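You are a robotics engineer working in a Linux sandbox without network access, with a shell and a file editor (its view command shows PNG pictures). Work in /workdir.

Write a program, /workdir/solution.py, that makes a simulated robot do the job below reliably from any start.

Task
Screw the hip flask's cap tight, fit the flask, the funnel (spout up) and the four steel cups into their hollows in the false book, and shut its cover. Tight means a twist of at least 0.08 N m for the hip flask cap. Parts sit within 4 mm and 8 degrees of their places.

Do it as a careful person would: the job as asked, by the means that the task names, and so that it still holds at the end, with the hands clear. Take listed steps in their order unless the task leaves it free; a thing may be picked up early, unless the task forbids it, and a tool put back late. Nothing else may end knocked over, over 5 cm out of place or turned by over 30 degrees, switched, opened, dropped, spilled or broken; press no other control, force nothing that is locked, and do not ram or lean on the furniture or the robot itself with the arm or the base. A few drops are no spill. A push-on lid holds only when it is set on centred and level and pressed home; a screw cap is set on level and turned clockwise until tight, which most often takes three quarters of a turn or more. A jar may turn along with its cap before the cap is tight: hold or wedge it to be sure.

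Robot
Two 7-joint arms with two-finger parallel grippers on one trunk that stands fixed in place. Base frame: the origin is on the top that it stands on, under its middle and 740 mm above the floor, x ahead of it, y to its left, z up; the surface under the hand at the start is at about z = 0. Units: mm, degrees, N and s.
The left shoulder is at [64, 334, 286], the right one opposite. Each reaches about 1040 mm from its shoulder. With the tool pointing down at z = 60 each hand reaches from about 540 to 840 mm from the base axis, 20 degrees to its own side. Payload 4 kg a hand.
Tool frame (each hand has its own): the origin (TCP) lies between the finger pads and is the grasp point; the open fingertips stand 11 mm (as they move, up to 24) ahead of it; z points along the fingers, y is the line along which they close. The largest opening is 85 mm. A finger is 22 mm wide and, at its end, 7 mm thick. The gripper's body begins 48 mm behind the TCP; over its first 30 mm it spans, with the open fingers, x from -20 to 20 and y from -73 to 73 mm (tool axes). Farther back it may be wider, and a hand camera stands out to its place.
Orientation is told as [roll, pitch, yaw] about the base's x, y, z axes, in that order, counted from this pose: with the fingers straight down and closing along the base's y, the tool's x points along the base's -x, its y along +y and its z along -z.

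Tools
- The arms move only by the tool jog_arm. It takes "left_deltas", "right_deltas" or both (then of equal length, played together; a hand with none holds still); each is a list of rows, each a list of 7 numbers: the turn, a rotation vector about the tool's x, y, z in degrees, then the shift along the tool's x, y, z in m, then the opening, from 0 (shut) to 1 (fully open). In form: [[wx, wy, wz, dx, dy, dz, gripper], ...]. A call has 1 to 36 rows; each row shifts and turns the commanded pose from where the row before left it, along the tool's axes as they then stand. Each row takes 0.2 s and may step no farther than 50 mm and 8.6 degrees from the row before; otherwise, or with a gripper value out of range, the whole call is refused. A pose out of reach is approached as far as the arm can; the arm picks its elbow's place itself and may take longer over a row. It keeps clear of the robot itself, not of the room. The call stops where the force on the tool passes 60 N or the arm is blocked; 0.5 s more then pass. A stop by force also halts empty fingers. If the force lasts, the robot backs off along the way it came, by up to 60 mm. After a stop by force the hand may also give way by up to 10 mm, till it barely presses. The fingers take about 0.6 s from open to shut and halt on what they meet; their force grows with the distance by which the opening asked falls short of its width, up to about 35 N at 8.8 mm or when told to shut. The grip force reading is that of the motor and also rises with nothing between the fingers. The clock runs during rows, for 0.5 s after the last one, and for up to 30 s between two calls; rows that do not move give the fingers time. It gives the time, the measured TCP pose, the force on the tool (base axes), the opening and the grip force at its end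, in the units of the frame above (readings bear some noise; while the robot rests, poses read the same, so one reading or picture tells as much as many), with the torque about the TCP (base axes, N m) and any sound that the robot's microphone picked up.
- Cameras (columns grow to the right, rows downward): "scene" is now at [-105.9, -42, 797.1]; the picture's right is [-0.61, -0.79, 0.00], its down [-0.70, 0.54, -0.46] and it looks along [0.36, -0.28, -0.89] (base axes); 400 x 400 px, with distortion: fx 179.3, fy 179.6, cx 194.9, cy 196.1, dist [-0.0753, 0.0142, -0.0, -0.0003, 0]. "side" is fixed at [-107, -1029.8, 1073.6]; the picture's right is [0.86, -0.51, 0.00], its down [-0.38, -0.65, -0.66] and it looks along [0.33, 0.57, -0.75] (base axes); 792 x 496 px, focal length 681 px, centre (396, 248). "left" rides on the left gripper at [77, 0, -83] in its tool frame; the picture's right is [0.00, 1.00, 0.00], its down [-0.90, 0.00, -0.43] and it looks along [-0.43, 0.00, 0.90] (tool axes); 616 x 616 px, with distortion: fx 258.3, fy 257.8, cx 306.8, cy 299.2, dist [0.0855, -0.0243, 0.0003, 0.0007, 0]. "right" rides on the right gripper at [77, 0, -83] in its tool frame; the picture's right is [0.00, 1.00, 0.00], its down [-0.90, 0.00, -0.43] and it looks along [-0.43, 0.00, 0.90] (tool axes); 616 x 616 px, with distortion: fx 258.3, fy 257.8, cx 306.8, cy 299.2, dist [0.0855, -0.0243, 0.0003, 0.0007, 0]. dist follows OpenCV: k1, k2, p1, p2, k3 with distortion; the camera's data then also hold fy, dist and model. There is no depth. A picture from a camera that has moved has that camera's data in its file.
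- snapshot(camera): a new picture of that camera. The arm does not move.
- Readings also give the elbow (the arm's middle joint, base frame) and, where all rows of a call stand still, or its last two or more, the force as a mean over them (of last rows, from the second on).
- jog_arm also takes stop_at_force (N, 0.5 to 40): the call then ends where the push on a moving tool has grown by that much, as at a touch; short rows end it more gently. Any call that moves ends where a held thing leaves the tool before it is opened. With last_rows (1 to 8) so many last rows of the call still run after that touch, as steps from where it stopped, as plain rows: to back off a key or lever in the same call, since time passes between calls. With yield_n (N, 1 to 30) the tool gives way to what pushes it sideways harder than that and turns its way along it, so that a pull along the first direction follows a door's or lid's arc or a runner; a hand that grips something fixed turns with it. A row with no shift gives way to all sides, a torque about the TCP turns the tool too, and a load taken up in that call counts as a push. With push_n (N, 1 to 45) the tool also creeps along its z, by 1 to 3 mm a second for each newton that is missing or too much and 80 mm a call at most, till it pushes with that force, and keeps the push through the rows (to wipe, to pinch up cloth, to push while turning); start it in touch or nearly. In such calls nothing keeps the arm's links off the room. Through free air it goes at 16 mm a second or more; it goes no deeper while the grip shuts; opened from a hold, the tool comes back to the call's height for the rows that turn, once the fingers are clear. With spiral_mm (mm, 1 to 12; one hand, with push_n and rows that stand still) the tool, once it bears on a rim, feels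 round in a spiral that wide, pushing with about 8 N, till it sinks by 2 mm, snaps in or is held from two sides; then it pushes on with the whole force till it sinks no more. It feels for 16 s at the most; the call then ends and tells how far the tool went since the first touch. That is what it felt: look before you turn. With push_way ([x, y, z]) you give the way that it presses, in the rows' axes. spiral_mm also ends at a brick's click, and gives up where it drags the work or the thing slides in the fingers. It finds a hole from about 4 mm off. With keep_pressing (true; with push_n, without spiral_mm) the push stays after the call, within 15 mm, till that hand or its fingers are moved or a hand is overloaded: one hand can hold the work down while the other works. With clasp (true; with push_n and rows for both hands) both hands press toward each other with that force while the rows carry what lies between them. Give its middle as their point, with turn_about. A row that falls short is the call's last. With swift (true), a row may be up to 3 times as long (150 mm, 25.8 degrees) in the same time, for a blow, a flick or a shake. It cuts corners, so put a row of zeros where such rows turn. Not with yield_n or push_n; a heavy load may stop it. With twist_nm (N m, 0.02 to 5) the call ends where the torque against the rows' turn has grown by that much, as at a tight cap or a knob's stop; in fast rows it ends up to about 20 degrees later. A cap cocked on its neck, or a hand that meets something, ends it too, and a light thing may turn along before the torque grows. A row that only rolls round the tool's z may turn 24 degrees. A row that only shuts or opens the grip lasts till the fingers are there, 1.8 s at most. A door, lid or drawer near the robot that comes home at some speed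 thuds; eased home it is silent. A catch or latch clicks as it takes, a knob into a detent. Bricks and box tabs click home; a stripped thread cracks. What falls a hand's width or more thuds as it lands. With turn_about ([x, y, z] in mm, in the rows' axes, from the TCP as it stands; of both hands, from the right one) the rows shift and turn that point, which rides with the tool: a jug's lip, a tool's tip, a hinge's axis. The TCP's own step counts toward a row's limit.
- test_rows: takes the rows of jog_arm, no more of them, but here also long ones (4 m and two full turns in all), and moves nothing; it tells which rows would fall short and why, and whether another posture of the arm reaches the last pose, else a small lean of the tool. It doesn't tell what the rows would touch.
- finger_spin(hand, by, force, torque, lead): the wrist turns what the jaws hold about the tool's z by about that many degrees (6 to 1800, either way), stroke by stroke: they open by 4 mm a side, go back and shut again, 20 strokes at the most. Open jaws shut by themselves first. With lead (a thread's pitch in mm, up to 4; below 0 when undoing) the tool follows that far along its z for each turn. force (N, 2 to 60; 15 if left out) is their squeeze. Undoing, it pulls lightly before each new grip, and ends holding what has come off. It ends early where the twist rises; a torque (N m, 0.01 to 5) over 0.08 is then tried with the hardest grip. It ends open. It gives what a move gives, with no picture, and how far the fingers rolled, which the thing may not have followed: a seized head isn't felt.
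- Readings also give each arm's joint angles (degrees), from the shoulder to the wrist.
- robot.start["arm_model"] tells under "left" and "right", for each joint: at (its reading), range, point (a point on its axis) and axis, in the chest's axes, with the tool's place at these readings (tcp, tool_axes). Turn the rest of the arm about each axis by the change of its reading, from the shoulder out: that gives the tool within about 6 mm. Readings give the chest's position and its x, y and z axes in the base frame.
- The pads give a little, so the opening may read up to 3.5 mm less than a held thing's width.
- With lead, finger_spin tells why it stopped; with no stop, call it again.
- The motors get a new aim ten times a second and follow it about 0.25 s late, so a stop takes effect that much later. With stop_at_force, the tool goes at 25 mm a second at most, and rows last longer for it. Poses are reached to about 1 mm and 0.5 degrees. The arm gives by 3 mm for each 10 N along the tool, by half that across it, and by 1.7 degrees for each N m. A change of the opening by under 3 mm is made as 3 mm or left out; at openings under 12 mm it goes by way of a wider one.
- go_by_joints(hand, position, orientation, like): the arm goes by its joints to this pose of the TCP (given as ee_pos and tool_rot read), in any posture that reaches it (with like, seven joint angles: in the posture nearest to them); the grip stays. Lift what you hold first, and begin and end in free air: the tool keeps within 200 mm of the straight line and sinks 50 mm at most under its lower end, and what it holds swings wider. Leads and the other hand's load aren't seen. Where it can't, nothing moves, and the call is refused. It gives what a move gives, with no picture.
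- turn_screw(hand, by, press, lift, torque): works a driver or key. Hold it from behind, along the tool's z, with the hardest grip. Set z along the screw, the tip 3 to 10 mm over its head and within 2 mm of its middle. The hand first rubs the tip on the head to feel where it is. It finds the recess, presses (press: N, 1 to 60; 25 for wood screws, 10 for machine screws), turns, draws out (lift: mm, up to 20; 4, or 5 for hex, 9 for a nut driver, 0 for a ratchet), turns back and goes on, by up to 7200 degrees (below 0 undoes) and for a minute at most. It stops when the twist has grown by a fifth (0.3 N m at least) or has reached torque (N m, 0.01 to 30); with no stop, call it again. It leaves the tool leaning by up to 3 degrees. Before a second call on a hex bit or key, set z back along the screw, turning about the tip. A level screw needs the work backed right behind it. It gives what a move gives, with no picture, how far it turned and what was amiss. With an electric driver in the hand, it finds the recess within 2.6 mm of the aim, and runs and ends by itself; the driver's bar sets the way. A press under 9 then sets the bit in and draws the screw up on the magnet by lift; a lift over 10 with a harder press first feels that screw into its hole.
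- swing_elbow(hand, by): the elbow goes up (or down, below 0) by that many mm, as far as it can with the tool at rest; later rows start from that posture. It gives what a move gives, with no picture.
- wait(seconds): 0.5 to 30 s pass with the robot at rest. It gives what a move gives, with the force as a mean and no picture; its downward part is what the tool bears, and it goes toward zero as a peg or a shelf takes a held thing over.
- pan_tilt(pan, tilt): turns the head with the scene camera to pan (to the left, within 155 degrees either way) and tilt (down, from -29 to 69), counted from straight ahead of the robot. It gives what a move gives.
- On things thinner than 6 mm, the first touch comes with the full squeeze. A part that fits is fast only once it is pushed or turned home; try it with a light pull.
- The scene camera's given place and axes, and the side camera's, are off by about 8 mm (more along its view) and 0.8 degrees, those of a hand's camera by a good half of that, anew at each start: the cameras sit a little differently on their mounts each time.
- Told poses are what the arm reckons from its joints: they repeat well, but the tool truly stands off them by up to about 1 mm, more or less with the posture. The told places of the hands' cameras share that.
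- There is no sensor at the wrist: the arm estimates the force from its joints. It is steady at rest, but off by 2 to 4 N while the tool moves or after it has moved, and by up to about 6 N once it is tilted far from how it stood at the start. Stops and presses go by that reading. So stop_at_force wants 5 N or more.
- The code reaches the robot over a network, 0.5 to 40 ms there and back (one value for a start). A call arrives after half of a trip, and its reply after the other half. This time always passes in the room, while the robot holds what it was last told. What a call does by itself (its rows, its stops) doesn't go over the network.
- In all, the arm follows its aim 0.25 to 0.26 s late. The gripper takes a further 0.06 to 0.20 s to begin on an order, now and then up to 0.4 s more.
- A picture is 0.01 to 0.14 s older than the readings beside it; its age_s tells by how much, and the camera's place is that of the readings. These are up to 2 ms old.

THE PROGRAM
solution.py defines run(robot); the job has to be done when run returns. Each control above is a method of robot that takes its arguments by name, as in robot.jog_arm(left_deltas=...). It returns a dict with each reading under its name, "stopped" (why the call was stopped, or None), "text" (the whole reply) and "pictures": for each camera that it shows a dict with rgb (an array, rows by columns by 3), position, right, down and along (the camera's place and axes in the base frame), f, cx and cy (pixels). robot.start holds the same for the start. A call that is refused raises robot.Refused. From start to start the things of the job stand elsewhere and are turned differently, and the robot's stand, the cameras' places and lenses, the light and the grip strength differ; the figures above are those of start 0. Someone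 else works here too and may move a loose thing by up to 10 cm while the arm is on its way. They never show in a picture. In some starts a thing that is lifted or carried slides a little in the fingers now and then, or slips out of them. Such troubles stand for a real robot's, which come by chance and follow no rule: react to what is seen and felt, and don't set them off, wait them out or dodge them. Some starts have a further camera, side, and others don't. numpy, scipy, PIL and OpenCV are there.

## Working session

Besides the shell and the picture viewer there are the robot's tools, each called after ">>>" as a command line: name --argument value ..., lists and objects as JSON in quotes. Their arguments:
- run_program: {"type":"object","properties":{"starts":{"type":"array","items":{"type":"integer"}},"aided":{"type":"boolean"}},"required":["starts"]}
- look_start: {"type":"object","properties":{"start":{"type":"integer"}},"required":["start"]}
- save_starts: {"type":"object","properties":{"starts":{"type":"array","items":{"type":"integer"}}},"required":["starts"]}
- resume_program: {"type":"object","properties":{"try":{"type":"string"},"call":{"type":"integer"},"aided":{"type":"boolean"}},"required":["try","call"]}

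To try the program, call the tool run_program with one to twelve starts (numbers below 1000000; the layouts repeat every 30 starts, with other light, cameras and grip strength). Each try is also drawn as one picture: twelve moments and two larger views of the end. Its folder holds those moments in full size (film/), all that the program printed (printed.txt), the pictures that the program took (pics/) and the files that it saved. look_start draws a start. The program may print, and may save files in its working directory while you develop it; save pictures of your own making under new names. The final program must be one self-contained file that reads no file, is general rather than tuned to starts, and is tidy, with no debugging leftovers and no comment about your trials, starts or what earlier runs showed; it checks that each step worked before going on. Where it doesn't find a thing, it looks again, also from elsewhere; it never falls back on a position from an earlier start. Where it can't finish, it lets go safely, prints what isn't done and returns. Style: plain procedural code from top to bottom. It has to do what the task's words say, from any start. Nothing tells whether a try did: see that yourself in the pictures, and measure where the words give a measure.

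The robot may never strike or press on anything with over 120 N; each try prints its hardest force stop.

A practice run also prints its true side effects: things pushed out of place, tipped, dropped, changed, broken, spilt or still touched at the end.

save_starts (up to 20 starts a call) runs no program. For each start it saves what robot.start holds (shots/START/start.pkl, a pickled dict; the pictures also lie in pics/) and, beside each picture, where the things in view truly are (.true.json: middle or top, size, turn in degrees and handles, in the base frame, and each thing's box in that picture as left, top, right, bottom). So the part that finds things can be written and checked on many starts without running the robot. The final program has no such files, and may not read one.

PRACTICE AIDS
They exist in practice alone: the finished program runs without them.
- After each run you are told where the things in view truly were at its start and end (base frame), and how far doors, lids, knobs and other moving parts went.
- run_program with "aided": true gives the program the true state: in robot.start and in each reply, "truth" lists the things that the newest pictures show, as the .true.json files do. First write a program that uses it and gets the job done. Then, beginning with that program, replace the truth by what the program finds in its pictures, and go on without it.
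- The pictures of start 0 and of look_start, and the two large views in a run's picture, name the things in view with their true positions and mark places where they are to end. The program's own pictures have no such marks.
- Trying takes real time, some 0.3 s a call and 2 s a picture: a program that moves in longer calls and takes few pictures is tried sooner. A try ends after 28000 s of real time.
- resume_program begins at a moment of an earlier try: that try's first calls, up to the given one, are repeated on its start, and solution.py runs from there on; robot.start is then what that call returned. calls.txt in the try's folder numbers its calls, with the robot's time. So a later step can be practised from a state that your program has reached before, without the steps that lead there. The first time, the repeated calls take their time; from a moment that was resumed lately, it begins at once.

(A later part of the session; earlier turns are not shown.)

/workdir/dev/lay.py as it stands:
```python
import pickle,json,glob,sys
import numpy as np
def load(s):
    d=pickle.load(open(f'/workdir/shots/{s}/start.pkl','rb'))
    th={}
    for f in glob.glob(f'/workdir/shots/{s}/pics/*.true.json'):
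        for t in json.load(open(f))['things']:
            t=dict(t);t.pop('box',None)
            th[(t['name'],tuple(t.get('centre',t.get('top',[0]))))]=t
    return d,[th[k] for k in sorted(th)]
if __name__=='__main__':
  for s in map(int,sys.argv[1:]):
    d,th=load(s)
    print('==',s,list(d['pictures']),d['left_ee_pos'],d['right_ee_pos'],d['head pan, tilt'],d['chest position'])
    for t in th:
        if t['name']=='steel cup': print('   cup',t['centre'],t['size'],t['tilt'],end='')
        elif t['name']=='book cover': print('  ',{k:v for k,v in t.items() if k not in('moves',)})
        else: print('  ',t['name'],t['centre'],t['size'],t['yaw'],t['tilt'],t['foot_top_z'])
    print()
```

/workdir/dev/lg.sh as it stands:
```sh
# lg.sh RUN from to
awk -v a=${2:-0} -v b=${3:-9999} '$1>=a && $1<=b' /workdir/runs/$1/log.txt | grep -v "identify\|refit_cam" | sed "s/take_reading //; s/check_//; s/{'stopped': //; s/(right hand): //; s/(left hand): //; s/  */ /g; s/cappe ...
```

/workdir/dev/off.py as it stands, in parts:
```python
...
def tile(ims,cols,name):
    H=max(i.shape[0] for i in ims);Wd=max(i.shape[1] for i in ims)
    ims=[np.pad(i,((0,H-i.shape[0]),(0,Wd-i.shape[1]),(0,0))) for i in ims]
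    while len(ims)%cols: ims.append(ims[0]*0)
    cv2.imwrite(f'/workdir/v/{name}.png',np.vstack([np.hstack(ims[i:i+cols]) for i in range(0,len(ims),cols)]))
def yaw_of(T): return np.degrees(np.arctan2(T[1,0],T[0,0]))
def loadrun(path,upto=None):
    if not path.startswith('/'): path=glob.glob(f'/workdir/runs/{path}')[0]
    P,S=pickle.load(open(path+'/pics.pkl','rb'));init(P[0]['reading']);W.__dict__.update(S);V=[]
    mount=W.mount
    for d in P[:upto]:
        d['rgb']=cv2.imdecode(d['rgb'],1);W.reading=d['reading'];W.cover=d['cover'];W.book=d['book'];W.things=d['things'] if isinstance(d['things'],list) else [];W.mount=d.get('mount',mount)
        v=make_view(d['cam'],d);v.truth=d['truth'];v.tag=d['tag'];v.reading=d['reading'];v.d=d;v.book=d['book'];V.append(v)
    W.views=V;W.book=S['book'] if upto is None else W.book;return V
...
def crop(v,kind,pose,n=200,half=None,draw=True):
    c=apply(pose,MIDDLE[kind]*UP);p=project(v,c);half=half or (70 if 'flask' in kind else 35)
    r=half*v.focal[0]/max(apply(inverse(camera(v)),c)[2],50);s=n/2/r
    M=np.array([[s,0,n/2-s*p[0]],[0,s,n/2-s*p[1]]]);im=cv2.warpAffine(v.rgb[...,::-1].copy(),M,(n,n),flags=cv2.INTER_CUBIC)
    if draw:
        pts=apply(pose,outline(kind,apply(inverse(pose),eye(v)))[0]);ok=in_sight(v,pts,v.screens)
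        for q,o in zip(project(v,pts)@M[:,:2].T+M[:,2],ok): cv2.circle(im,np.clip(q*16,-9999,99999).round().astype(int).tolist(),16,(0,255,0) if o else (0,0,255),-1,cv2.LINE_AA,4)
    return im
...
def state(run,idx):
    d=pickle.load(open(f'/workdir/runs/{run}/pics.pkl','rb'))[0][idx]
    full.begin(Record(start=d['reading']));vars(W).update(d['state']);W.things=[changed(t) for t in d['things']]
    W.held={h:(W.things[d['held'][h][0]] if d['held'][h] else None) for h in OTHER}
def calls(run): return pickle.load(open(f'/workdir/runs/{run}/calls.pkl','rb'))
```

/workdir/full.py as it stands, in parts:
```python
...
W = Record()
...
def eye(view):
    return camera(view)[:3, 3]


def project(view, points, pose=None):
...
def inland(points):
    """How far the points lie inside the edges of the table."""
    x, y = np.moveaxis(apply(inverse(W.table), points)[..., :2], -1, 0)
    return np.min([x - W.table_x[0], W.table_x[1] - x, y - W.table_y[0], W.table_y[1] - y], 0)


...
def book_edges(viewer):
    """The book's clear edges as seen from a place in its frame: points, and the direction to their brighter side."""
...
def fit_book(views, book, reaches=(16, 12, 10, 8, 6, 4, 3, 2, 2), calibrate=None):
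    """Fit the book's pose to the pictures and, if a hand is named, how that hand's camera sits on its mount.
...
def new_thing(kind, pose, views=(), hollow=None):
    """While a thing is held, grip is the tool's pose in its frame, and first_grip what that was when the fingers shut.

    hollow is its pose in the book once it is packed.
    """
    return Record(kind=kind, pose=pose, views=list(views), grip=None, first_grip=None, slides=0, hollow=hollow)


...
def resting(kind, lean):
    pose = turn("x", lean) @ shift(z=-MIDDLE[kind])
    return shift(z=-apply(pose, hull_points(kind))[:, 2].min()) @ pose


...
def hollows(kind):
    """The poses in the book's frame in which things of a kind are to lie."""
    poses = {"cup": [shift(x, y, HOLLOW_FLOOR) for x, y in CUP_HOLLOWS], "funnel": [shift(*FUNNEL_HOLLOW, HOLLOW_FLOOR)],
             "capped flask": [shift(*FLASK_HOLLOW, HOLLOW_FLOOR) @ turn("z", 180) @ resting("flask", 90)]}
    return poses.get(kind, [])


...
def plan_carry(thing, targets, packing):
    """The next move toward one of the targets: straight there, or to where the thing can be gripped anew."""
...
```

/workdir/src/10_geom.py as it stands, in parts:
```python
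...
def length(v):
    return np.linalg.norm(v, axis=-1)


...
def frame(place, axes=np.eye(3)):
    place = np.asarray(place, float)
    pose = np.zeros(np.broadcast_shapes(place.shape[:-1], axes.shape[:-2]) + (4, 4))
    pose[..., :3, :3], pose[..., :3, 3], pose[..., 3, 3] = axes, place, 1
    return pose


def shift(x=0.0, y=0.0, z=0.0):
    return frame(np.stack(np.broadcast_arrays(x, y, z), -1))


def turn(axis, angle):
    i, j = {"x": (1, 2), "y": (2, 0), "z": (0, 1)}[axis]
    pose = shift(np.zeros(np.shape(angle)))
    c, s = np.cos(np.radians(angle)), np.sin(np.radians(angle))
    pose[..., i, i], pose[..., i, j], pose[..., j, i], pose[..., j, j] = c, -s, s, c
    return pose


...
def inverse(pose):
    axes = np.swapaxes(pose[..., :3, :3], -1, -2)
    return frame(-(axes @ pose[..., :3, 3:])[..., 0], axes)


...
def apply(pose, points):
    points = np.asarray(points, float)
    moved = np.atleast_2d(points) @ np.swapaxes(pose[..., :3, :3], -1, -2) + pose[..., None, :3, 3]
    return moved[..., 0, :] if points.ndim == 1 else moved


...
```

>>> run_program --starts '[62,72,90,94,107,110,112,115,117,99,104,93]' --aided true

```text
start 62: the program ran to its end; ended at 626 s after 367 calls; force stops 0; side effects: none; picture: runs/034_start62/film.png
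truly, at the start (base frame, mm): false book middle [252.0, -166.0, 24.0], turned -48.0 degrees; hip flask middle [275.0, -371.0, 53.0], turned -154.0 degrees; small steel funnel middle [222.0, -527.0, 19.0], turned 127.0 degrees; steel cup middle [357.0, -511.0, 18.0], turned 84.0 degrees; steel cup middle [374.0, -331.0, 18.0], turned -147.0 degrees; steel cup middle [-10.0, -210.0, 18.0], turned 1.0 degrees; hip flask cap middle [369.0, -435.0, 8.0], turned 154.0 degrees
truly, at the end (base frame, mm): false book middle [252.0, -166.0, 24.0], turned -48.0 degrees; hip flask middle [205.0, -168.0, 16.0], turned 132.0 degrees; small steel funnel middle [288.0, -93.0, 25.0], turned 92.0 degrees; steel cup middle [304.0, -182.0, 24.0], turned 51.0 degrees; steel cup middle [264.0, -218.0, 24.0], turned -70.0 degrees; steel cup middle [223.0, -254.0, 24.0], turned -62.0 degrees; hip flask cap middle [242.0, -134.0, 16.0], turned 132.0 degrees
truly, parts that move: book cover turns from 0 (shut) to 150 (open) degrees: 150 at the start, -0 to 150 on the way, -0 at the end
At 457 s: the cup did not come to lie between the fingers.
The job is done.
real 955 sim 626.3 MB 387

start 72: the program ran to its end; ended at 522 s after 302 calls; force stops 0; side effects: none; picture: runs/034_start72/film.png
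truly, at the start (base frame, mm): false book middle [327.0, -376.0, 24.0], turned -85.0 degrees; hip flask middle [583.0, -518.0, 53.0], turned 80.0 degrees; small steel funnel middle [517.0, -646.0, 19.0], turned -20.0 degrees; steel cup middle [409.0, -630.0, 18.0], turned -95.0 degrees; steel cup middle [604.0, -717.0, 18.0], turned 163.0 degrees; steel cup middle [-16.0, -237.0, 18.0], turned 5.0 degrees; steel cup middle [80.0, -133.0, 18.0], turned 0.0 degrees; hip flask cap middle [586.0, -657.0, 8.0], turned -9.0 degrees; book cover middle [312.0, -209.0, 94.0], turned to 150.0 degrees (shut 0.0, open 150.0)
truly, at the end (base frame, mm): false book middle [326.0, -379.0, 24.0], turned -86.0 degrees; hip flask middle [287.0, -352.0, 16.0], turned -85.0 degrees; small steel funnel middle [400.0, -342.0, 25.0], turned 1.0 degrees; steel cup middle [357.0, -422.0, 24.0], turned -105.0 degrees; steel cup middle [302.0, -427.0, 24.0], turned -87.0 degrees; steel cup middle [248.0, -431.0, 24.0], turned -96.0 degrees; steel cup middle [411.0, -418.0, 24.0], turned -51.0 degrees; hip flask cap middle [337.0, -347.0, 16.0], turned 95.0 degrees
truly, parts that move: book cover turns from 0 (shut) to 150 (open) degrees: 150 at the start, -0 to 150 on the way, -0 at the end
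The job is done.
real 900 sim 522.0 MB 300

start 90: the program ran to its end; ended at 546 s after 296 calls; force stops 0; side effects: none; picture: runs/034_start90/film.png
truly, at the start (base frame, mm): false book middle [253.0, -363.0, 24.0], turned 132.0 degrees; hip flask middle [402.0, -581.0, 53.0], turned 138.0 degrees; small steel funnel middle [263.0, -544.0, 19.0], turned 124.0 degrees; steel cup middle [380.0, -655.0, 18.0], turned -179.0 degrees; steel cup middle [509.0, -587.0, 18.0], turned 32.0 degrees; steel cup middle [32.0, -166.0, 18.0], turned -54.0 degrees; steel cup middle [218.0, -184.0, 18.0], turned -63.0 degrees; hip flask cap middle [451.0, -644.0, 8.0], turned 30.0 degrees; book cover middle [365.0, -489.0, 94.0], turned to 150.0 degrees (shut 0.0, open 150.0)
truly, at the end (base frame, mm): false book middle [253.0, -363.0, 24.0], turned 132.0 degrees; hip flask middle [301.0, -360.0, 16.0], turned 132.0 degrees; small steel funnel middle [827.0, -211.0, 12.0], turned 111.0 degrees; steel cup middle [380.0, -655.0, 18.0], turned -179.0 degrees; steel cup middle [509.0, -587.0, 18.0], turned 32.0 degrees; steel cup middle [32.0, -166.0, 18.0], turned -54.0 degrees; steel cup middle [218.0, -184.0, 18.0], turned -63.0 degrees; hip flask cap middle [263.0, -394.0, 16.0], turned 132.0 degrees
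truly, parts that move: book cover turns from 0 (shut) to 150 (open) degrees: 150 at the start, 91.7 to 150 on the way, 91.7 at the end
At 441 s: the funnel has slipped out of the fingers.
At 511 s: there is no way to move the funnel.
At 511 s: there is no way to move the funnel.
At 511 s: there is no way to move the funnel.
At 511 s: there is no way to move the funnel.
At 511 s: there is no way to move the funnel.
At 511 s: there is no way to move the funnel.
Not done: a cup is not in its hollow; a cup is not in its hollow; a cup is not in its hollow; a cup is not in its hollow; a funnel is not in its hollow; the cover is not shut.
real 979 sim 545.9 MB 336

start 94: the program ran to its end; ended at 598 s after 382 calls; force stops 0; side effects: none; picture: runs/034_start94/film.png
truly, at the start (base frame, mm): false book middle [478.0, -371.0, 24.0], turned -4.0 degrees; hip flask middle [641.0, -434.0, 10.0], turned 136.0 degrees; small steel funnel middle [566.0, -788.0, 19.0], turned 42.0 degrees; steel cup middle [538.0, -557.0, 18.0], turned 179.0 degrees; steel cup middle [587.0, -494.0, 18.0], turned -16.0 degrees; steel cup middle [131.0, -440.0, 18.0], turned 81.0 degrees; steel cup middle [147.0, -301.0, 18.0], turned -158.0 degrees; hip flask cap middle [562.0, -678.0, 8.0], turned 64.0 degrees; book cover middle [310.0, -359.0, 94.0], turned to 150.0 degrees (shut 0.0, open 150.0)
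truly, at the end (base frame, mm): false book middle [478.0, -371.0, 24.0], turned -4.0 degrees; hip flask middle [446.0, -406.0, 16.0], turned -4.0 degrees; small steel funnel middle [454.0, -293.0, 25.0], turned 24.0 degrees; steel cup middle [525.0, -347.0, 24.0], turned -96.0 degrees; steel cup middle [521.0, -402.0, 24.0], turned -5.0 degrees; steel cup middle [530.0, -293.0, 24.0], turned 33.0 degrees; steel cup middle [519.0, -456.0, 24.0], turned 137.0 degrees; hip flask cap middle [450.0, -355.0, 16.0], turned -4.0 degrees
truly, parts that move: book cover turns from 0 (shut) to 150 (open) degrees: 150 at the start, -0 to 150 on the way, -0 at the end
At 354 s: the funnel did not come to lie between the fingers.
The job is done.
real 919 sim 598.4 MB 310

start 107: the program ran to its end; ended at 545 s after 348 calls; force stops 0; side effects: none; picture: runs/034_start107/film.png
truly, at the start (base frame, mm): false book middle [375.0, -274.0, 24.0], turned -129.0 degrees; hip flask middle [334.0, -447.0, 53.0], turned 161.0 degrees; small steel funnel middle [224.0, -342.0, 19.0], turned -67.0 degrees; steel cup middle [361.0, -597.0, 18.0], turned 89.0 degrees; steel cup middle [411.0, -677.0, 18.0], turned 41.0 degrees; steel cup middle [207.0, -472.0, 18.0], turned -172.0 degrees; steel cup middle [144.0, -146.0, 18.0], turned 22.0 degrees; hip flask cap middle [433.0, -566.0, 8.0], turned 108.0 degrees; book cover middle [481.0, -144.0, 94.0], turned to 150.0 degrees (shut 0.0, open 150.0)
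truly, at the end (base frame, mm): false book middle [373.0, -277.0, 24.0], turned -128.0 degrees; hip flask middle [363.0, -231.0, 16.0], turned -129.0 degrees; small steel funnel middle [451.0, -300.0, 25.0], turned -102.0 degrees; steel cup middle [324.0, -296.0, 24.0], turned 80.0 degrees; steel cup middle [366.0, -329.0, 24.0], turned 107.0 degrees; steel cup middle [281.0, -262.0, 24.0], turned 176.0 degrees; steel cup middle [408.0, -362.0, 24.0], turned 57.0 degrees; hip flask cap middle [403.0, -262.0, 16.0], turned -129.0 degrees
truly, parts that move: book cover turns from 0 (shut) to 150 (open) degrees: 150 at the start, -0 to 150 on the way, -0 at the end
At 419 s: the cup did not come to lie between the fingers.
The job is done.
real 899 sim 545.2 MB 303

start 110: the program ran to its end; ended at 516 s after 299 calls; force stops 0; side effects: none; picture: runs/034_start110/film.png
truly, at the start (base frame, mm): false book middle [360.0, -342.0, 24.0], turned -136.0 degrees; hip flask middle [427.0, -517.0, 53.0], turned -119.0 degrees; small steel funnel middle [219.0, -532.0, 19.0], turned 97.0 degrees; steel cup middle [423.0, -645.0, 18.0], turned -67.0 degrees; steel cup middle [491.0, -621.0, 18.0], turned -168.0 degrees; steel cup middle [151.0, -451.0, 18.0], turned 168.0 degrees; steel cup middle [151.0, -299.0, 18.0], turned 7.0 degrees; hip flask cap middle [412.0, -713.0, 8.0], turned 74.0 degrees; book cover middle [480.0, -225.0, 94.0], turned to 150.0 degrees (shut 0.0, open 150.0)
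truly, at the end (base frame, mm): false book middle [360.0, -342.0, 24.0], turned -136.0 degrees; hip flask middle [356.0, -295.0, 16.0], turned 44.0 degrees; small steel funnel middle [435.0, -377.0, 25.0], turned 64.0 degrees; steel cup middle [308.0, -355.0, 24.0], turned -82.0 degrees; steel cup middle [347.0, -393.0, 24.0], turned -139.0 degrees; steel cup middle [270.0, -317.0, 24.0], turned -147.0 degrees; steel cup middle [383.0, -432.0, 24.0], turned 50.0 degrees; hip flask cap middle [392.0, -331.0, 16.0], turned 44.0 degrees
truly, parts that move: book cover turns from 0 (shut) to 150 (open) degrees: 150 at the start, -0 to 150 on the way, -0 at the end
The job is done.
real 883 sim 516.3 MB 295

start 112: the program ran to its end; ended at 587 s after 388 calls; force stops 0; side effects: none; picture: runs/034_start112/film.png
truly, at the start (base frame, mm): false book middle [427.0, -380.0, 24.0], turned -150.0 degrees; hip flask middle [225.0, -531.0, 53.0], turned 125.0 degrees; small steel funnel middle [470.0, -685.0, 19.0], turned 125.0 degrees; steel cup middle [315.0, -582.0, 18.0], turned -158.0 degrees; steel cup middle [548.0, -565.0, 18.0], turned 147.0 degrees; steel cup middle [-27.0, -157.0, 18.0], turned -153.0 degrees; steel cup middle [158.0, -342.0, 18.0], turned -39.0 degrees; hip flask cap middle [311.0, -474.0, 8.0], turned 100.0 degrees; book cover middle [572.0, -295.0, 94.0], turned to 150.0 degrees (shut 0.0, open 150.0)
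truly, at the end (base frame, mm): false book middle [425.0, -381.0, 24.0], turned -149.0 degrees; hip flask middle [432.0, -333.0, 16.0], turned -149.0 degrees; small steel funnel middle [490.0, -431.0, 25.0], turned 141.0 degrees; steel cup middle [373.0, -381.0, 24.0], turned -172.0 degrees; steel cup middle [400.0, -428.0, 24.0], turned 119.0 degrees; steel cup middle [344.0, -335.0, 24.0], turned -2.0 degrees; steel cup middle [427.0, -474.0, 24.0], turned 68.0 degrees; hip flask cap middle [459.0, -376.0, 16.0], turned -149.0 degrees
truly, parts that move: book cover turns from 0 (shut) to 150 (open) degrees: 150 at the start, -0 to 150 on the way, -0 at the end
At 493 s: the cup does not go down into its place.
The job is done.
real 969 sim 586.9 MB 302

start 115: the program ran to its end; ended at 528 s after 287 calls; force stops 0; side effects: none; picture: runs/034_start115/film.png
truly, at the start (base frame, mm): false book middle [296.0, -274.0, 24.0], turned 142.0 degrees; hip flask middle [578.0, -653.0, 53.0], turned -92.0 degrees; small steel funnel middle [449.0, -498.0, 19.0], turned -142.0 degrees; steel cup middle [442.0, -725.0, 18.0], turned -42.0 degrees; steel cup middle [310.0, -645.0, 18.0], turned -103.0 degrees; steel cup middle [55.0, -225.0, 18.0], turned -12.0 degrees; steel cup middle [122.0, -149.0, 18.0], turned 23.0 degrees; hip flask cap middle [547.0, -550.0, 8.0], turned -52.0 degrees; book cover middle [428.0, -378.0, 94.0], turned to 150.0 degrees (shut 0.0, open 150.0)
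truly, at the end (base frame, mm): false book middle [292.0, -274.0, 24.0], turned 141.0 degrees; hip flask middle [338.0, -264.0, 16.0], turned -39.0 degrees; small steel funnel middle [268.0, -352.0, 25.0], turned -76.0 degrees; steel cup middle [240.0, -266.0, 24.0], turned -126.0 degrees; steel cup middle [205.0, -308.0, 24.0], turned -79.0 degrees; steel cup middle [308.0, -183.0, 24.0], turned 16.0 degrees; hip flask cap middle [306.0, -304.0, 16.0], turned -39.0 degrees
truly, parts that move: book cover turns from 0 (shut) to 150 (open) degrees: 150 at the start, -0 to 150 on the way, -0 at the end
The job is done.
real 858 sim 527.9 MB 297

start 117: the program ran to its end; ended at 527 s after 313 calls; force stops 0; side effects: none; picture: runs/034_start117/film.png
truly, at the start (base frame, mm): false book middle [373.0, -325.0, 24.0], turned -61.0 degrees; hip flask middle [572.0, -615.0, 53.0], turned -54.0 degrees; small steel funnel middle [160.0, -471.0, 19.0], turned -107.0 degrees; steel cup middle [401.0, -724.0, 18.0], turned -136.0 degrees; steel cup middle [477.0, -716.0, 18.0], turned -144.0 degrees; steel cup middle [21.0, -175.0, 18.0], turned -164.0 degrees; steel cup middle [115.0, -196.0, 18.0], turned 72.0 degrees; hip flask cap middle [303.0, -573.0, 8.0], turned -125.0 degrees; book cover middle [291.0, -178.0, 94.0], turned to 150.0 degrees (shut 0.0, open 150.0)
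truly, at the end (base frame, mm): false book middle [372.0, -325.0, 24.0], turned -61.0 degrees; hip flask middle [325.0, -315.0, 16.0], turned 119.0 degrees; small steel funnel middle [424.0, -263.0, 25.0], turned -154.0 degrees; steel cup middle [371.0, -377.0, 24.0], turned -46.0 degrees; steel cup middle [418.0, -352.0, 24.0], turned -56.0 degrees; steel cup middle [322.0, -403.0, 24.0], turned -136.0 degrees; steel cup middle [466.0, -326.0, 24.0], turned 85.0 degrees; hip flask cap middle [370.0, -291.0, 16.0], turned -61.0 degrees
truly, parts that move: book cover turns from 0 (shut) to 150 (open) degrees: 150 at the start, -0 to 150 on the way, -0 at the end
The job is done.
real 826 sim 527.0 MB 300

start 99: the program ran to its end; ended at 541 s after 321 calls; force stops 0; side effects: none; picture: runs/034_start99/film.png
truly, at the start (base frame, mm): false book middle [387.0, -287.0, 24.0], turned -77.0 degrees; hip flask middle [272.0, -589.0, 53.0], turned 12.0 degrees; small steel funnel middle [363.0, -573.0, 19.0], turned -133.0 degrees; steel cup middle [285.0, -454.0, 18.0], turned -139.0 degrees; steel cup middle [483.0, -530.0, 18.0], turned 156.0 degrees; steel cup middle [158.0, -81.0, 18.0], turned 53.0 degrees; steel cup middle [31.0, -206.0, 18.0], turned 104.0 degrees; hip flask cap middle [373.0, -664.0, 8.0], turned -16.0 degrees; book cover middle [349.0, -123.0, 94.0], turned to 150.0 degrees (shut 0.0, open 150.0)
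truly, at the end (base frame, mm): false book middle [388.0, -290.0, 24.0], turned -78.0 degrees; hip flask middle [346.0, -268.0, 16.0], turned -78.0 degrees; small steel funnel middle [455.0, -243.0, 25.0], turned -122.0 degrees; steel cup middle [371.0, -342.0, 24.0], turned -142.0 degrees; steel cup middle [425.0, -328.0, 24.0], turned 167.0 degrees; steel cup middle [477.0, -317.0, 24.0], turned -41.0 degrees; steel cup middle [320.0, -352.0, 24.0], turned 101.0 degrees; hip flask cap middle [395.0, -258.0, 16.0], turned 102.0 degrees
truly, parts that move: book cover turns from 0 (shut) to 150 (open) degrees: 150 at the start, -0 to 150 on the way, -0 at the end
The job is done.
real 869 sim 541.0 MB 306

start 104: the program ran to its end; ended at 639 s after 399 calls; force stops 0; side effects: none; picture: runs/034_start104/film.png
truly, at the start (base frame, mm): false book middle [262.0, 65.0, 24.0], turned -42.0 degrees; hip flask middle [398.0, 174.0, 53.0], turned 18.0 degrees; small steel funnel middle [520.0, 264.0, 19.0], turned -41.0 degrees; steel cup middle [450.0, 288.0, 18.0], turned 46.0 degrees; steel cup middle [376.0, 274.0, 18.0], turned 26.0 degrees; steel cup middle [84.0, -57.0, 18.0], turned -54.0 degrees; hip flask cap middle [587.0, 324.0, 8.0], turned -101.0 degrees
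truly, at the end (base frame, mm): false book middle [267.0, 59.0, 24.0], turned -42.0 degrees; hip flask middle [221.0, 52.0, 16.0], turned -43.0 degrees; small steel funnel middle [297.0, 135.0, 25.0], turned -38.0 degrees; steel cup middle [282.0, 7.0, 24.0], turned -117.0 degrees; steel cup middle [319.0, 47.0, 24.0], turned 44.0 degrees; steel cup middle [246.0, -31.0, 24.0], turned 56.0 degrees; hip flask cap middle [255.0, 89.0, 16.0], turned 137.0 degrees
truly, parts that move: book cover turns from 0 (shut) to 150 (open) degrees: 150 at the start, -0 to 150 on the way, -0 at the end
The job is done.
real 963 sim 639.4 MB 307

start 93: the program ran to its end; ended at 888 s after 591 calls; force stops 0; side effects: none; picture: runs/034_start93/film.png
truly, at the start (base frame, mm): false book middle [351.0, -331.0, 24.0], turned -132.0 degrees; hip flask middle [683.0, -646.0, 53.0], turned 156.0 degrees; small steel funnel middle [533.0, -551.0, 19.0], turned 14.0 degrees; steel cup middle [254.0, -513.0, 18.0], turned -19.0 degrees; steel cup middle [357.0, -668.0, 18.0], turned 86.0 degrees; steel cup middle [177.0, -203.0, 18.0], turned -23.0 degrees; steel cup middle [173.0, -454.0, 18.0], turned -130.0 degrees; hip flask cap middle [438.0, -543.0, 8.0], turned -114.0 degrees; book cover middle [464.0, -206.0, 94.0], turned to 150.0 degrees (shut 0.0, open 150.0)
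truly, at the end (base frame, mm): false book middle [349.0, -334.0, 24.0], turned -133.0 degrees; hip flask middle [342.0, -287.0, 16.0], turned -134.0 degrees; small steel funnel middle [425.0, -363.0, 25.0], turned 1.0 degrees; steel cup middle [299.0, -349.0, 24.0], turned 122.0 degrees; steel cup middle [337.0, -387.0, 24.0], turned 101.0 degrees; steel cup middle [378.0, -422.0, 24.0], turned -109.0 degrees; steel cup middle [259.0, -312.0, 24.0], turned -85.0 degrees; hip flask cap middle [378.0, -322.0, 16.0], turned 46.0 degrees
truly, parts that move: book cover turns from 0 (shut) to 150 (open) degrees: 150 at the start, -0 to 150 on the way, -0 at the end
At 184 s: the cap has slipped out of the fingers.
At 297 s: the cap has slipped out of the fingers.
At 343 s: the cap has slipped out of the fingers.
At 706 s: the cup has slid in the fingers.
At 729 s: the cup has slid in the fingers.
At 749 s: the cup has slid in the fingers.
The job is done.
real 1290 sim 888.3 MB 355
```

```bash
cd /workdir; cp full.py dev/full_034.py; sh dev/lg.sh 034_start90 385 512 170 | grep -v "go_by_j\|swing_el\|PLAN NONE\|back_off" | head -24; echo; sh dev/lg.sh 034_start112 425 520 150 | grep -v "go_by_j\|swing_el"|head -40
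```

```text
386.6 held 0.68 w58.0 [-1.2 0.3 -0.2 0.7] err[-0.3 -0.1 -0.2] tilt 90/90 pic41 
389.2 held 0.62 w58.0 [-1.5 0.4 -0.4 0.6] err[ 0.1 -1.2 0.4] tilt 90/90 pic42 
391.6 right [307.1, -354.7, 43.4] 'row 3 FORCE'} 
395.1 right [308.2, -353.6, 31.9] 'row 6 FORCE'} 
398.6 set_down right [ 339 -325 16] (28s)
398.6 PLAN funnel [ 262 -544 0] right tilt -45 w8.6 cost 34 cover 91 final True to [ 216 -436 6] 
417.6 cover_angle 91.5 0.55 
419.7 swing_cover None 91.0 (22s)
419.7 PLAN funnel [ 262 -544 0] right tilt -45 w8.6 cost 17 cover 92 final True to [ 216 -436 6] 
427.7 resting funnel [0.75, 0.56] err[-0.8 0. 0. ] tilt 0/0 
434.9 take right funnel tilt -45 w 8.3
436.6 held 0.74 w8.3 [-0.4 0.2 0.9 -0.2] err[-1.9 0. 0. ] tilt 0/0 pic46 
436.6 detour 4 [-26.2 46.3 98.5 -18.6 77.7 -15.1] [ 17.4 34. 134.6 -33.6 54. -9.1] 
436.6 SLIDE funnel [ 80.6 -9.7 272.2 -34.4] down [-0.4 0.1 0.9] w 0.0
440.7 TROUBLE the funnel has slipped out of the fingers [0.73, 0.74]
440.7 set_down TROUBLE the funnel has slipped out of the fingers [0.73, 0.74]
486.4 find_things missing ['funnel'] pics 56 (34s)
510.8 sits_in_hollow funnel 0.48 False 
510.8 fit_fallen funnel 0.52 [-63 -21 54] pics 59 (23s)

427.4 set_down right [ 347 -332 6] (22s)
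427.4 PLAN cup [ 158 -342 0] right tilt -30 w37 cost 22 cover 150 final True to [ 428 -468 6] 
430.8 resting cup [0.76, 0.59] err[-0. 0.4 0.5] tilt 0/0 
435.3 take right cup tilt -30 w 36.9
437.0 held 0.66 w36.9 [-0.5 -0.1 -0.2 0.1] err[-0.5 0. 0.6] tilt 0/0 pic48 
440.8 held 0.54 w36.9 [ 0.1 0.1 -0.4 0.2] err[ 0.6 -0.6 0.2] tilt 0/0 pic49 
443.3 held 0.57 w36.9 [-0.1 0.2 -0.6 0.4] err[1.2 0.2 0.5] tilt 1/0 pic50 
447.4 right [429.6, -462.8, 64.4] 'row 3 FORCE'} 
450.2 right [429.5, -461.5, 64.4] 'row 3 FORCE'} 
454.9 right [428.8, -463.4, 64.1] 'row 3 FORCE'} 
455.6 held 0.58 w36.9 [-0. 0.5 -0.4 0.4] err[ 0.9 -1. 0.6] tilt 0/2 pic51 
456.8 held 0.60 w36.9 [ 0.1 0.4 -0.4 0.2] err[ 0.7 -1.3 0.5] tilt 0/2 pic52 
459.1 right [429.4, -462.7, 64.1] 'row 4 FORCE'} 
463.0 right [430.1, -463.1, 63.9] 'row 3 FORCE'} 
467.6 right [428.4, -462.7, 64.1] 'row 3 FORCE'} 
468.5 held 0.55 w36.9 [-0.1 0.4 -0.4 0.7] err[ 0.9 -1.5 0.2] tilt 1/2 pic53 
469.6 held 0.61 w36.9 [-0.1 0.5 -0.4 0.7] err[ 0.4 -0.5 0.1] tilt 0/2 pic54 
472.8 right [429.9, -459.8, 64.2] 'row 3 FORCE'} 
475.8 right [428.5, -465.6, 61.6] 'row 4 FORCE'} 
480.7 right [430.9, -462.6, 63.8] 'row 4 FORCE'} 
483.7 right [428.3, -460.6, 63.6] 'row 4 FORCE'} 
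487.5 right [430.3, -464.8, 63.1] 'row 4 FORCE'} 
492.3 right [427.0, -464.0, 63.6] 'row 3 FORCE'} 
493.0 set_down TROUBLE the cup does not go down into its place [0.63, 0.61]
494.3 back_off 
494.3 PLAN cup [ 425 -469 63] right tilt -30 w37 cost 30 cover 150 final False to [ 557 -641 0] 
498.0 held 0.68 w36.9 [-0.6 0.4 -0.4 1.3] err[ 1.3 -2.1 0.3] tilt 1/3 pic55 
500.5 held 0.71 w36.9 [-0.9 0.7 -0.6 1.3] err[ 1.1 -1.4 0.3] tilt 1/2 pic56 
503.0 right [556.3, -634.7, 46.2] 'row 8 FORCE'} 
506.7 resting cup [0.85, 0.85] err[ 1. -2.1 0.5] tilt 0/0 
506.7 set_down right [ 557 -641 0] (17s)
506.7 PLAN cup [ 556 -641 0] right tilt 0 w37 cost 6 cover 150 final True to [ 428 -468 6] 
512.1 resting cup [0.65, 0.66] err[ 0.6 -0.2 0.5] tilt 0/0 
517.7 take right cup tilt 0 w 36.3
519.4 held 0.79 w36.3 [-0.2 0.4 -0.2 -0.1] err[ 0.1 -0.4 -0. ] tilt 0/0 pic59 
```

```bash
cd /workdir; sh dev/lg.sh 034_start93 100 400 160 | grep -v "go_by_j\|swing_el\|back_off\|set_down TR\|start_cap TR" | head -70; echo;  sh dev/lg.sh 034_start93 685 800 150 | grep -v "go_by_j\|swing_el\|back_off" | head -40
```

```text
139.3 find_things missing [] pics 21 (255s)
139.3 PLAN flask [ 683 -647 0] right tilt 15 w20 cost 2 cover 150 final True to [ 680 -605 0] 
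151.7 resting flask [0.67, 0.61] err[ 0.2 -1. 0. ] tilt 0/0 
156.8 take right flask tilt 15 w 20.1
158.5 held 0.44 w20.1 [0. 0.6 0.9 0.2] err[ 0.8 -1.4 2.6] tilt 0/0 pic22 
159.9 held 0.47 w20.1 [ 0.1 0.3 1. -0.1] err[ 1.4 -1.1 2.8] tilt 0/0 pic23 
162.4 held 0.47 w20.1 [ 0.4 0.3 1.3 -0.1] err[ 1.4 -0.3 2.3] tilt 1/0 pic24 
165.0 right [676.5, -603.8, 101.6] 'row 8 FORCE'} 
168.6 resting flask [0.65, 0.65] err[ 0.3 -0.5 0. ] tilt 0/0 
168.6 set_down right [ 680 -605 0] (12s)
172.1 resting cap [0.66, 0.64] err[ 1.1 -0.8 -0.5] tilt 0/0 
179.4 take right cap tilt 0 w 18.3
181.1 held 0.62 w18.3 [-0.4 0.5 -0.4 -0.8] err[ 1.3 -0.4 0.2] tilt 1/0 pic27 
184.5 TROUBLE the cap has slipped out of the fingers [0.63, 0.62]
184.5 set_cap_on TROUBLE the cap has slipped out of the fingers [0.63, 0.62]
212.4 find_things missing [] pics 34 (29s)
225.3 resting cap [0.54, 0.55] 
229.8 take right cap tilt -120 w 18.0
231.5 held 0.59 w18.0 [-0.4 0.8 -0.4 2.4] err[1.2 0.3 0.9] tilt 177/179 pic35 
236.4 held 0.45 w18.0 [-0.2 0.3 -0.2 0.6] err[ 0.8 -0.5 -1.1] tilt 88/88 pic36 
238.9 held 0.41 w18.0 [ 0. 0.4 -0.3 0.7] err[ 0.6 -0.1 -0.4] tilt 90/90 pic37 
241.5 right [548.1, -664.6, 27.1] 'row 8 FORCE'} 
245.2 resting cap [0.52, 0.52] err[1.3 1. 0.1] tilt 90/90 
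245.2 set_down right [ 543 -672 9] (22s)
258.1 resting cap [0.44, 0.44] err[-1.8 -2.5 0.1] tilt 90/90 
262.5 take right cap tilt 60 w 18.3
264.2 held 0.42 w18.3 [-0.3 -0.4 -0.5 -0.8] err[-1.5 -2.7 0.2] tilt 91/90 pic40 
272.1 held 0.55 w18.3 [-0.7 0.1 0.1 0.6] err[-0.9 -0.1 2.5] tilt 1/2 pic41 
274.6 held 0.51 w18.3 [-0.4 0.4 -0.1 0.2] err[-0.3 0.6 2.7] tilt 1/1 pic42 
276.9 right [514.7, -698.4, 27.0] 'row 8 FORCE'} 
280.5 resting cap [0.72, 0.72] err[-0.6 -0.6 -0.5] tilt 0/0 
280.5 set_down right [ 504 -714 0] (23s)
286.4 resting cap [0.57, 0.68] err[-0.7 -0.7 -0.5] tilt 0/0 
291.1 take right cap tilt 0 w 18.3
292.8 held 0.44 w18.3 [-1.4 0.4 -0.1 0.9] err[-0.9 -0.6 -0.3] tilt 1/0 pic45 
296.8 TROUBLE the cap has slipped out of the fingers [0.47, 0.44]
296.8 set_cap_on TROUBLE the cap has slipped out of the fingers [0.47, 0.44]
320.5 find_things missing [] pics 52 (23s)
336.7 resting cap [0.57, 0.6] 
341.4 take right cap tilt -120 w 18.3
342.8 TROUBLE the cap has slipped out of the fingers [0.57, 0.6]
358.2 find_things missing [] pics 57 (15s)
371.8 resting cap [0.54, 0.58] err[ 1.2 -0.2 -0.5] tilt 180/180 
378.3 take right cap tilt -120 w 18.0
380.0 held 0.57 w18.0 [ 0.1 0.8 -0.9 2.7] err[1.9 0.3 0.5] tilt 177/180 pic58 
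386.0 held 0.43 w18.0 [ 0.5 0.5 -0.9 0.8] err[ 0.4 -0.2 -0. ] tilt 88/90 pic59 
388.5 held 0.41 w18.0 [ 0.6 0.3 -0.7 1.1] err[ 0.3 -0.7 -0.4] tilt 90/92 pic60 
391.0 right [512.0, -700.0, 27.8] 'row 8 FORCE'} 
394.5 resting cap [0.54, 0.54] err[1.1 1. 0.1] tilt 90/88 
394.5 set_down right [ 508 -707 9] (22s)

686.7 set_down right [ 339 -384 6] (18s)
686.7 PLAN cup [ 252 -511 0] right tilt -15 w37 cost 5 cover 150 final True to [ 299 -347 6] 
691.7 resting cup [0.49, 0.49] err[-0.5 -1.3 0.5] tilt 0/0 
696.2 take right cup tilt -15 w 36.9
697.9 held 0.57 w36.9 [-0.3 0. 1. -0.4] err[-0.8 -0.7 -1. ] tilt 1/0 pic91 
703.3 held 0.44 w36.9 [ 0. 0.2 0.7 -1.4] err[-0.1 0.5 -0.3] tilt 2/1 pic92 
705.8 held 0.50 w36.9 [-0.3 1.9 2.5 -3.7] err[-1.6 -0.9 -1.7] tilt 3/1 pic93 
705.8 set_down TROUBLE the cup has slid in the fingers [0.29, 0.5]
707.3 PLAN cup [ 298 -349 60] right tilt -15 w37 cost 29 cover 150 final False to [ 467 -538 0] 
711.6 held 0.60 w36.9 [ 0.1 -0.2 0.9 -2.1] err[ 0.7 0.3 -1. ] tilt 4/3 pic94 
714.1 held 0.61 w36.9 [-0.3 0.6 0.9 -1.5] err[ 0.4 0.3 -0.2] tilt 1/2 pic95 
716.8 right [469.8, -534.9, 47.9] 'row 8 FORCE'} 
720.3 resting cup [0.51, 0.51] err[2.9 2. 0.5] tilt 0/0 
720.3 set_down right [ 467 -538 0] (13s)
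720.3 PLAN cup [ 469 -535 0] right tilt -15 w37 cost 4 cover 150 final True to [ 301 -347 6] 
723.0 resting cup [0.52, 0.54] err[2.9 2. 0.5] tilt 0/0 
727.2 take right cup tilt -15 w 36.9
728.9 held 0.67 w36.9 [-3.6 1.2 4.2 -0.2] err[-0.9 -2.2 -2.5] tilt 0/0 pic98 
728.9 set_down TROUBLE the cup has slid in the fingers [0.67, 0.67]
730.9 held 0.68 w36.9 [-3.2 1.3 3.9 -0.9] err[-1.2 -2.1 -2.1] tilt 1/1 pic99 
733.4 held 0.67 w36.9 [-2.3 1. 3.7 -1.4] err[-0. -1. -1.6] tilt 1/1 pic100 
739.6 resting cup [0.53, 0.53] err[ 0.8 -0.6 0.5] tilt 0/0 
739.6 set_down right [ 467 -538 0] (11s)
739.6 PLAN cup [ 468 -536 0] right tilt -15 w37 cost 4 cover 150 final True to [ 301 -347 6] 
742.7 resting cup [0.53, 0.54] err[2.8 0.6 0.5] tilt 0/0 
747.5 take right cup tilt -15 w 36.3
749.2 held 0.68 w36.3 [-3.5 1.1 3.7 -1.1] err[-0.6 -1.4 -2.6] tilt 1/0 pic103 
749.2 set_down TROUBLE the cup has slid in the fingers [0.51, 0.68]
750.1 PLAN cup [ 467 -539 60] right tilt -15 w37 cost 28 cover 150 final False to [ 467 -538 0] 
752.4 held 0.68 w36.3 [-3.9 1.6 3.7 -0.6] err[ 0.1 -2.1 -2.6] tilt 1/1 pic104 
754.9 held 0.65 w36.3 [-4. 1. 3.6 -0.5] err[-0.2 -2. -1.5] tilt 0/1 pic105 
760.8 resting cup [0.53, 0.53] err[1. 0.3 0.5] tilt 0/0 
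760.8 set_down right [ 467 -538 0] (14s)
760.8 PLAN cup [ 469 -536 0] right tilt -15 w37 cost 4 cover 150 final True to [ 301 -347 6] 
763.8 resting cup [0.52, 0.52] err[3.3 1.6 0.5] tilt 0/0 
768.1 take right cup tilt -15 w 36.3
769.8 held 0.66 w36.3 [-4.2 0.9 3. -0.4] err[-0.7 -1.5 -2. ] tilt 1/0 pic108 
772.5 held 0.49 w36.3 [-3.9 -0.8 3.9 -2.1] err[-0.9 -2.4 -2.5] tilt 4/1 pic109 
775.0 held 0.54 w36.3 [-2.8 1.3 3.1 -2.9] err[-0.7 -1.6 -2.7] tilt 5/5 pic110 
776.1 held 0.44 w36.3 [-0.4 0.4 0.1 -2.3] err[ 1.2 0.6 -0.3] tilt 1/3 pic111 
```

```bash
cd /workdir/dev; python - <<'E'
from off import *
V=loadrun('034_start93');ims=[]
for i in (96,97,98,102,93):
    v=V[i];W.mount=v.d['mount'];t=min([t for t in v.truth if 'cup' in t['name']],key=lambda t:length(v.tool[:3,3]-t['centre']))
    ims.append(crop(v,'cup',frame(np.array(t['centre'])-(0,0,18.4)),300,30))
V=loadrun('034_start112')
for i in (47,49,50,52,54,58,60,61):
    v=V[i];W.mount=v.d['mount'];b=[t for t in v.truth if t['name']=='false book']
    B,c,s=fit_book([v],v.book,(4,3,2));print(i,v.book[:2,3],yaw_of(v.book).round(1),'fit',B[:2,3],yaw_of(B).round(1),c,round(s,2),'true',b and (b[0]['centre'],b[0]['yaw']))
v=V[50];W.mount=v.d['mount'];im=v.rgb[...,::-1].copy()
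for q in project(v,apply(v.book,book_edges(apply(inverse(v.book),eye(v)))[0])): cv2.circle(im,np.clip(q*16,-9999,99999).round().astype(int).tolist(),16,(0,255,0),-1,cv2.LINE_AA,4)
ims.append(im[170:470,158:458])
tile(ims,3,'a')
state('034_start90',56)
print('inland',inland(np.array([827,-211,0.])),W.table_x,W.table_y,apply(inverse(W.table),(827,-211,0)))
for yaw in range(0,360,60):
    t=new_thing('funnel',shift(827,-211)@turn('z',yaw)@resting('funnel',116.5));W.things.append(t);W.clutter=[]
    p=plan_carry(t,W.book@np.array(hollows('funnel')),True);print(yaw,p.cost);W.things.pop()
E
```

```text
47 [ 427.5 -374.8] -149.5 fit [ 427.5 -374.8] -149.5 0 0.0 true ([425.0, -381.0, 24.0], -149.0)
49 [ 427.5 -374.8] -149.5 fit [ 427.  -374.5] -149.7 6 0.06 true ([425.0, -381.0, 24.0], -149.0)
50 [ 427.5 -374.8] -149.5 fit [ 428.7 -372.3] -151.9 2 0.03 true ([425.0, -381.0, 24.0], -149.0)
52 [ 427.5 -374.8] -149.5 fit [ 426.9 -376. ] -148.0 3 0.04 true ([425.0, -381.0, 24.0], -149.0)
54 [ 427.5 -374.8] -149.5 fit [ 429.1 -374. ] -149.7 1 0.02 true ([425.0, -381.0, 24.0], -149.0)
58 [ 427.5 -374.8] -149.5 fit [ 426.  -378.7] -148.4 24 0.62 true ([425.0, -380.0, 24.0], -149.0)
60 [ 427.5 -374.8] -149.5 fit [ 428.1 -378.2] -148.7 79 0.49 true ([425.0, -380.0, 24.0], -149.0)
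61 [ 425.3 -379.9] -148.7 fit [ 425.2 -379.7] -148.7 95 0.81 true ([425.0, -380.0, 24.0], -149.0)
inland -4.769005445530297 [-110.  1142.9] (np.float64(-271.1202904883261), np.float64(427.6020574230423)) [735.9 432.4   0. ]
0 inf
60 inf
120 inf
180 inf
240 inf
300 inf
```

View /workdir/v/a.png

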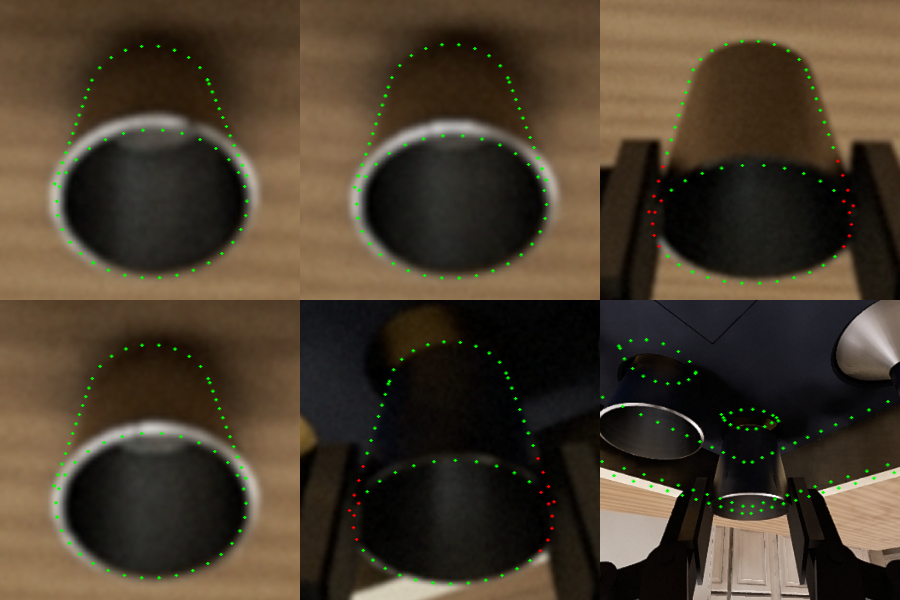

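```bash
cd /workdir/dev; cat > bm.py <<'E'
# when does the book move?
from off import *
for run in sorted(glob.glob('/workdir/runs/'+sys.argv[1])):
    run=run.split('/')[-1]
    try: C=calls(run)
    except FileNotFoundError: continue
    L=[l.split() for l in open(f'/workdir/runs/{run}/log.txt')];last=None;out=[]
    sw=[float(l[0]) for l in L if l[1]=='swing_cover']
    for n,name,o,h in C:
        b=[t for t in o.get('truth') or [] if t['name']=='false book']
        if not b: continue
        c=np.array(b[0]['centre'][:2])
        if last is not None and length(c-last)>1.5:
            if not any(0<s-o['time']<25 for s in sw): out.append(f"{o['time']}:{c-last}{[x for x in h.values() if x]}")
            last=c
        if last is None: last=c
    if out: print(run,*out)
E
python bm.py '03[134]_*'; cat > c1.py <<'E'
# dataset of the cup checks
from off import *
D=[]
for run in sorted(glob.glob('/workdir/runs/03[134]_*')):
    try: P=pickle.load(open(run+'/pics.pkl','rb'))[0]
    except FileNotFoundError: continue
    for i,d in enumerate(P):
        if d['tag'][-2] in('check_resting','check_held'): D.append((run[-12:],i,d))
pickle.dump(D,open('checks.pkl','wb'));print(len(D))
E
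python c1.py; ls -la checks.pkl
```

```text
031_start1 452.0:[-1.  2.][] 457.8:[-3.  0.]['cup']
031_start15 494.5:[-3.  1.][] 528.7:[-2.  1.][]
031_start28 451.6:[-3. -1.][]
031_start7 542.1:[ 3. -1.][]
033_start70 552.9:[-1.  3.][]
033_start76 528.2:[2. 3.][]
033_start78 494.2:[ 2. -2.][]
033_start79 645.5:[-2.  1.][]
033_start81 474.9:[ 2. -2.][]
033_start83 469.0:[1. 2.][]
033_start84 432.5:[ 1. -2.][] 527.4:[ 1. -2.][]
034_start104 456.4:[ 2. -2.][] 559.8:[ 1. -2.]['cup'] 580.7:[ 2. -2.][]
034_start107 483.2:[-2. -3.][]
034_start112 425.0:[-2. -1.][]
034_start115 165.4:[ 4. -4.]['capped flask'] 168.8:[-5.  4.]['capped flask'] 278.8:[ 0. -2.]['capped flask'] 448.9:[-2.  2.][]
034_start72 428.6:[ 0. -2.][]
034_start93 809.4:[-1. -2.][]
034_start99 459.3:[ 1. -2.][]
1136
-rw-r--r-- 1 agent agent 560911345 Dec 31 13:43 checks.pkl
```

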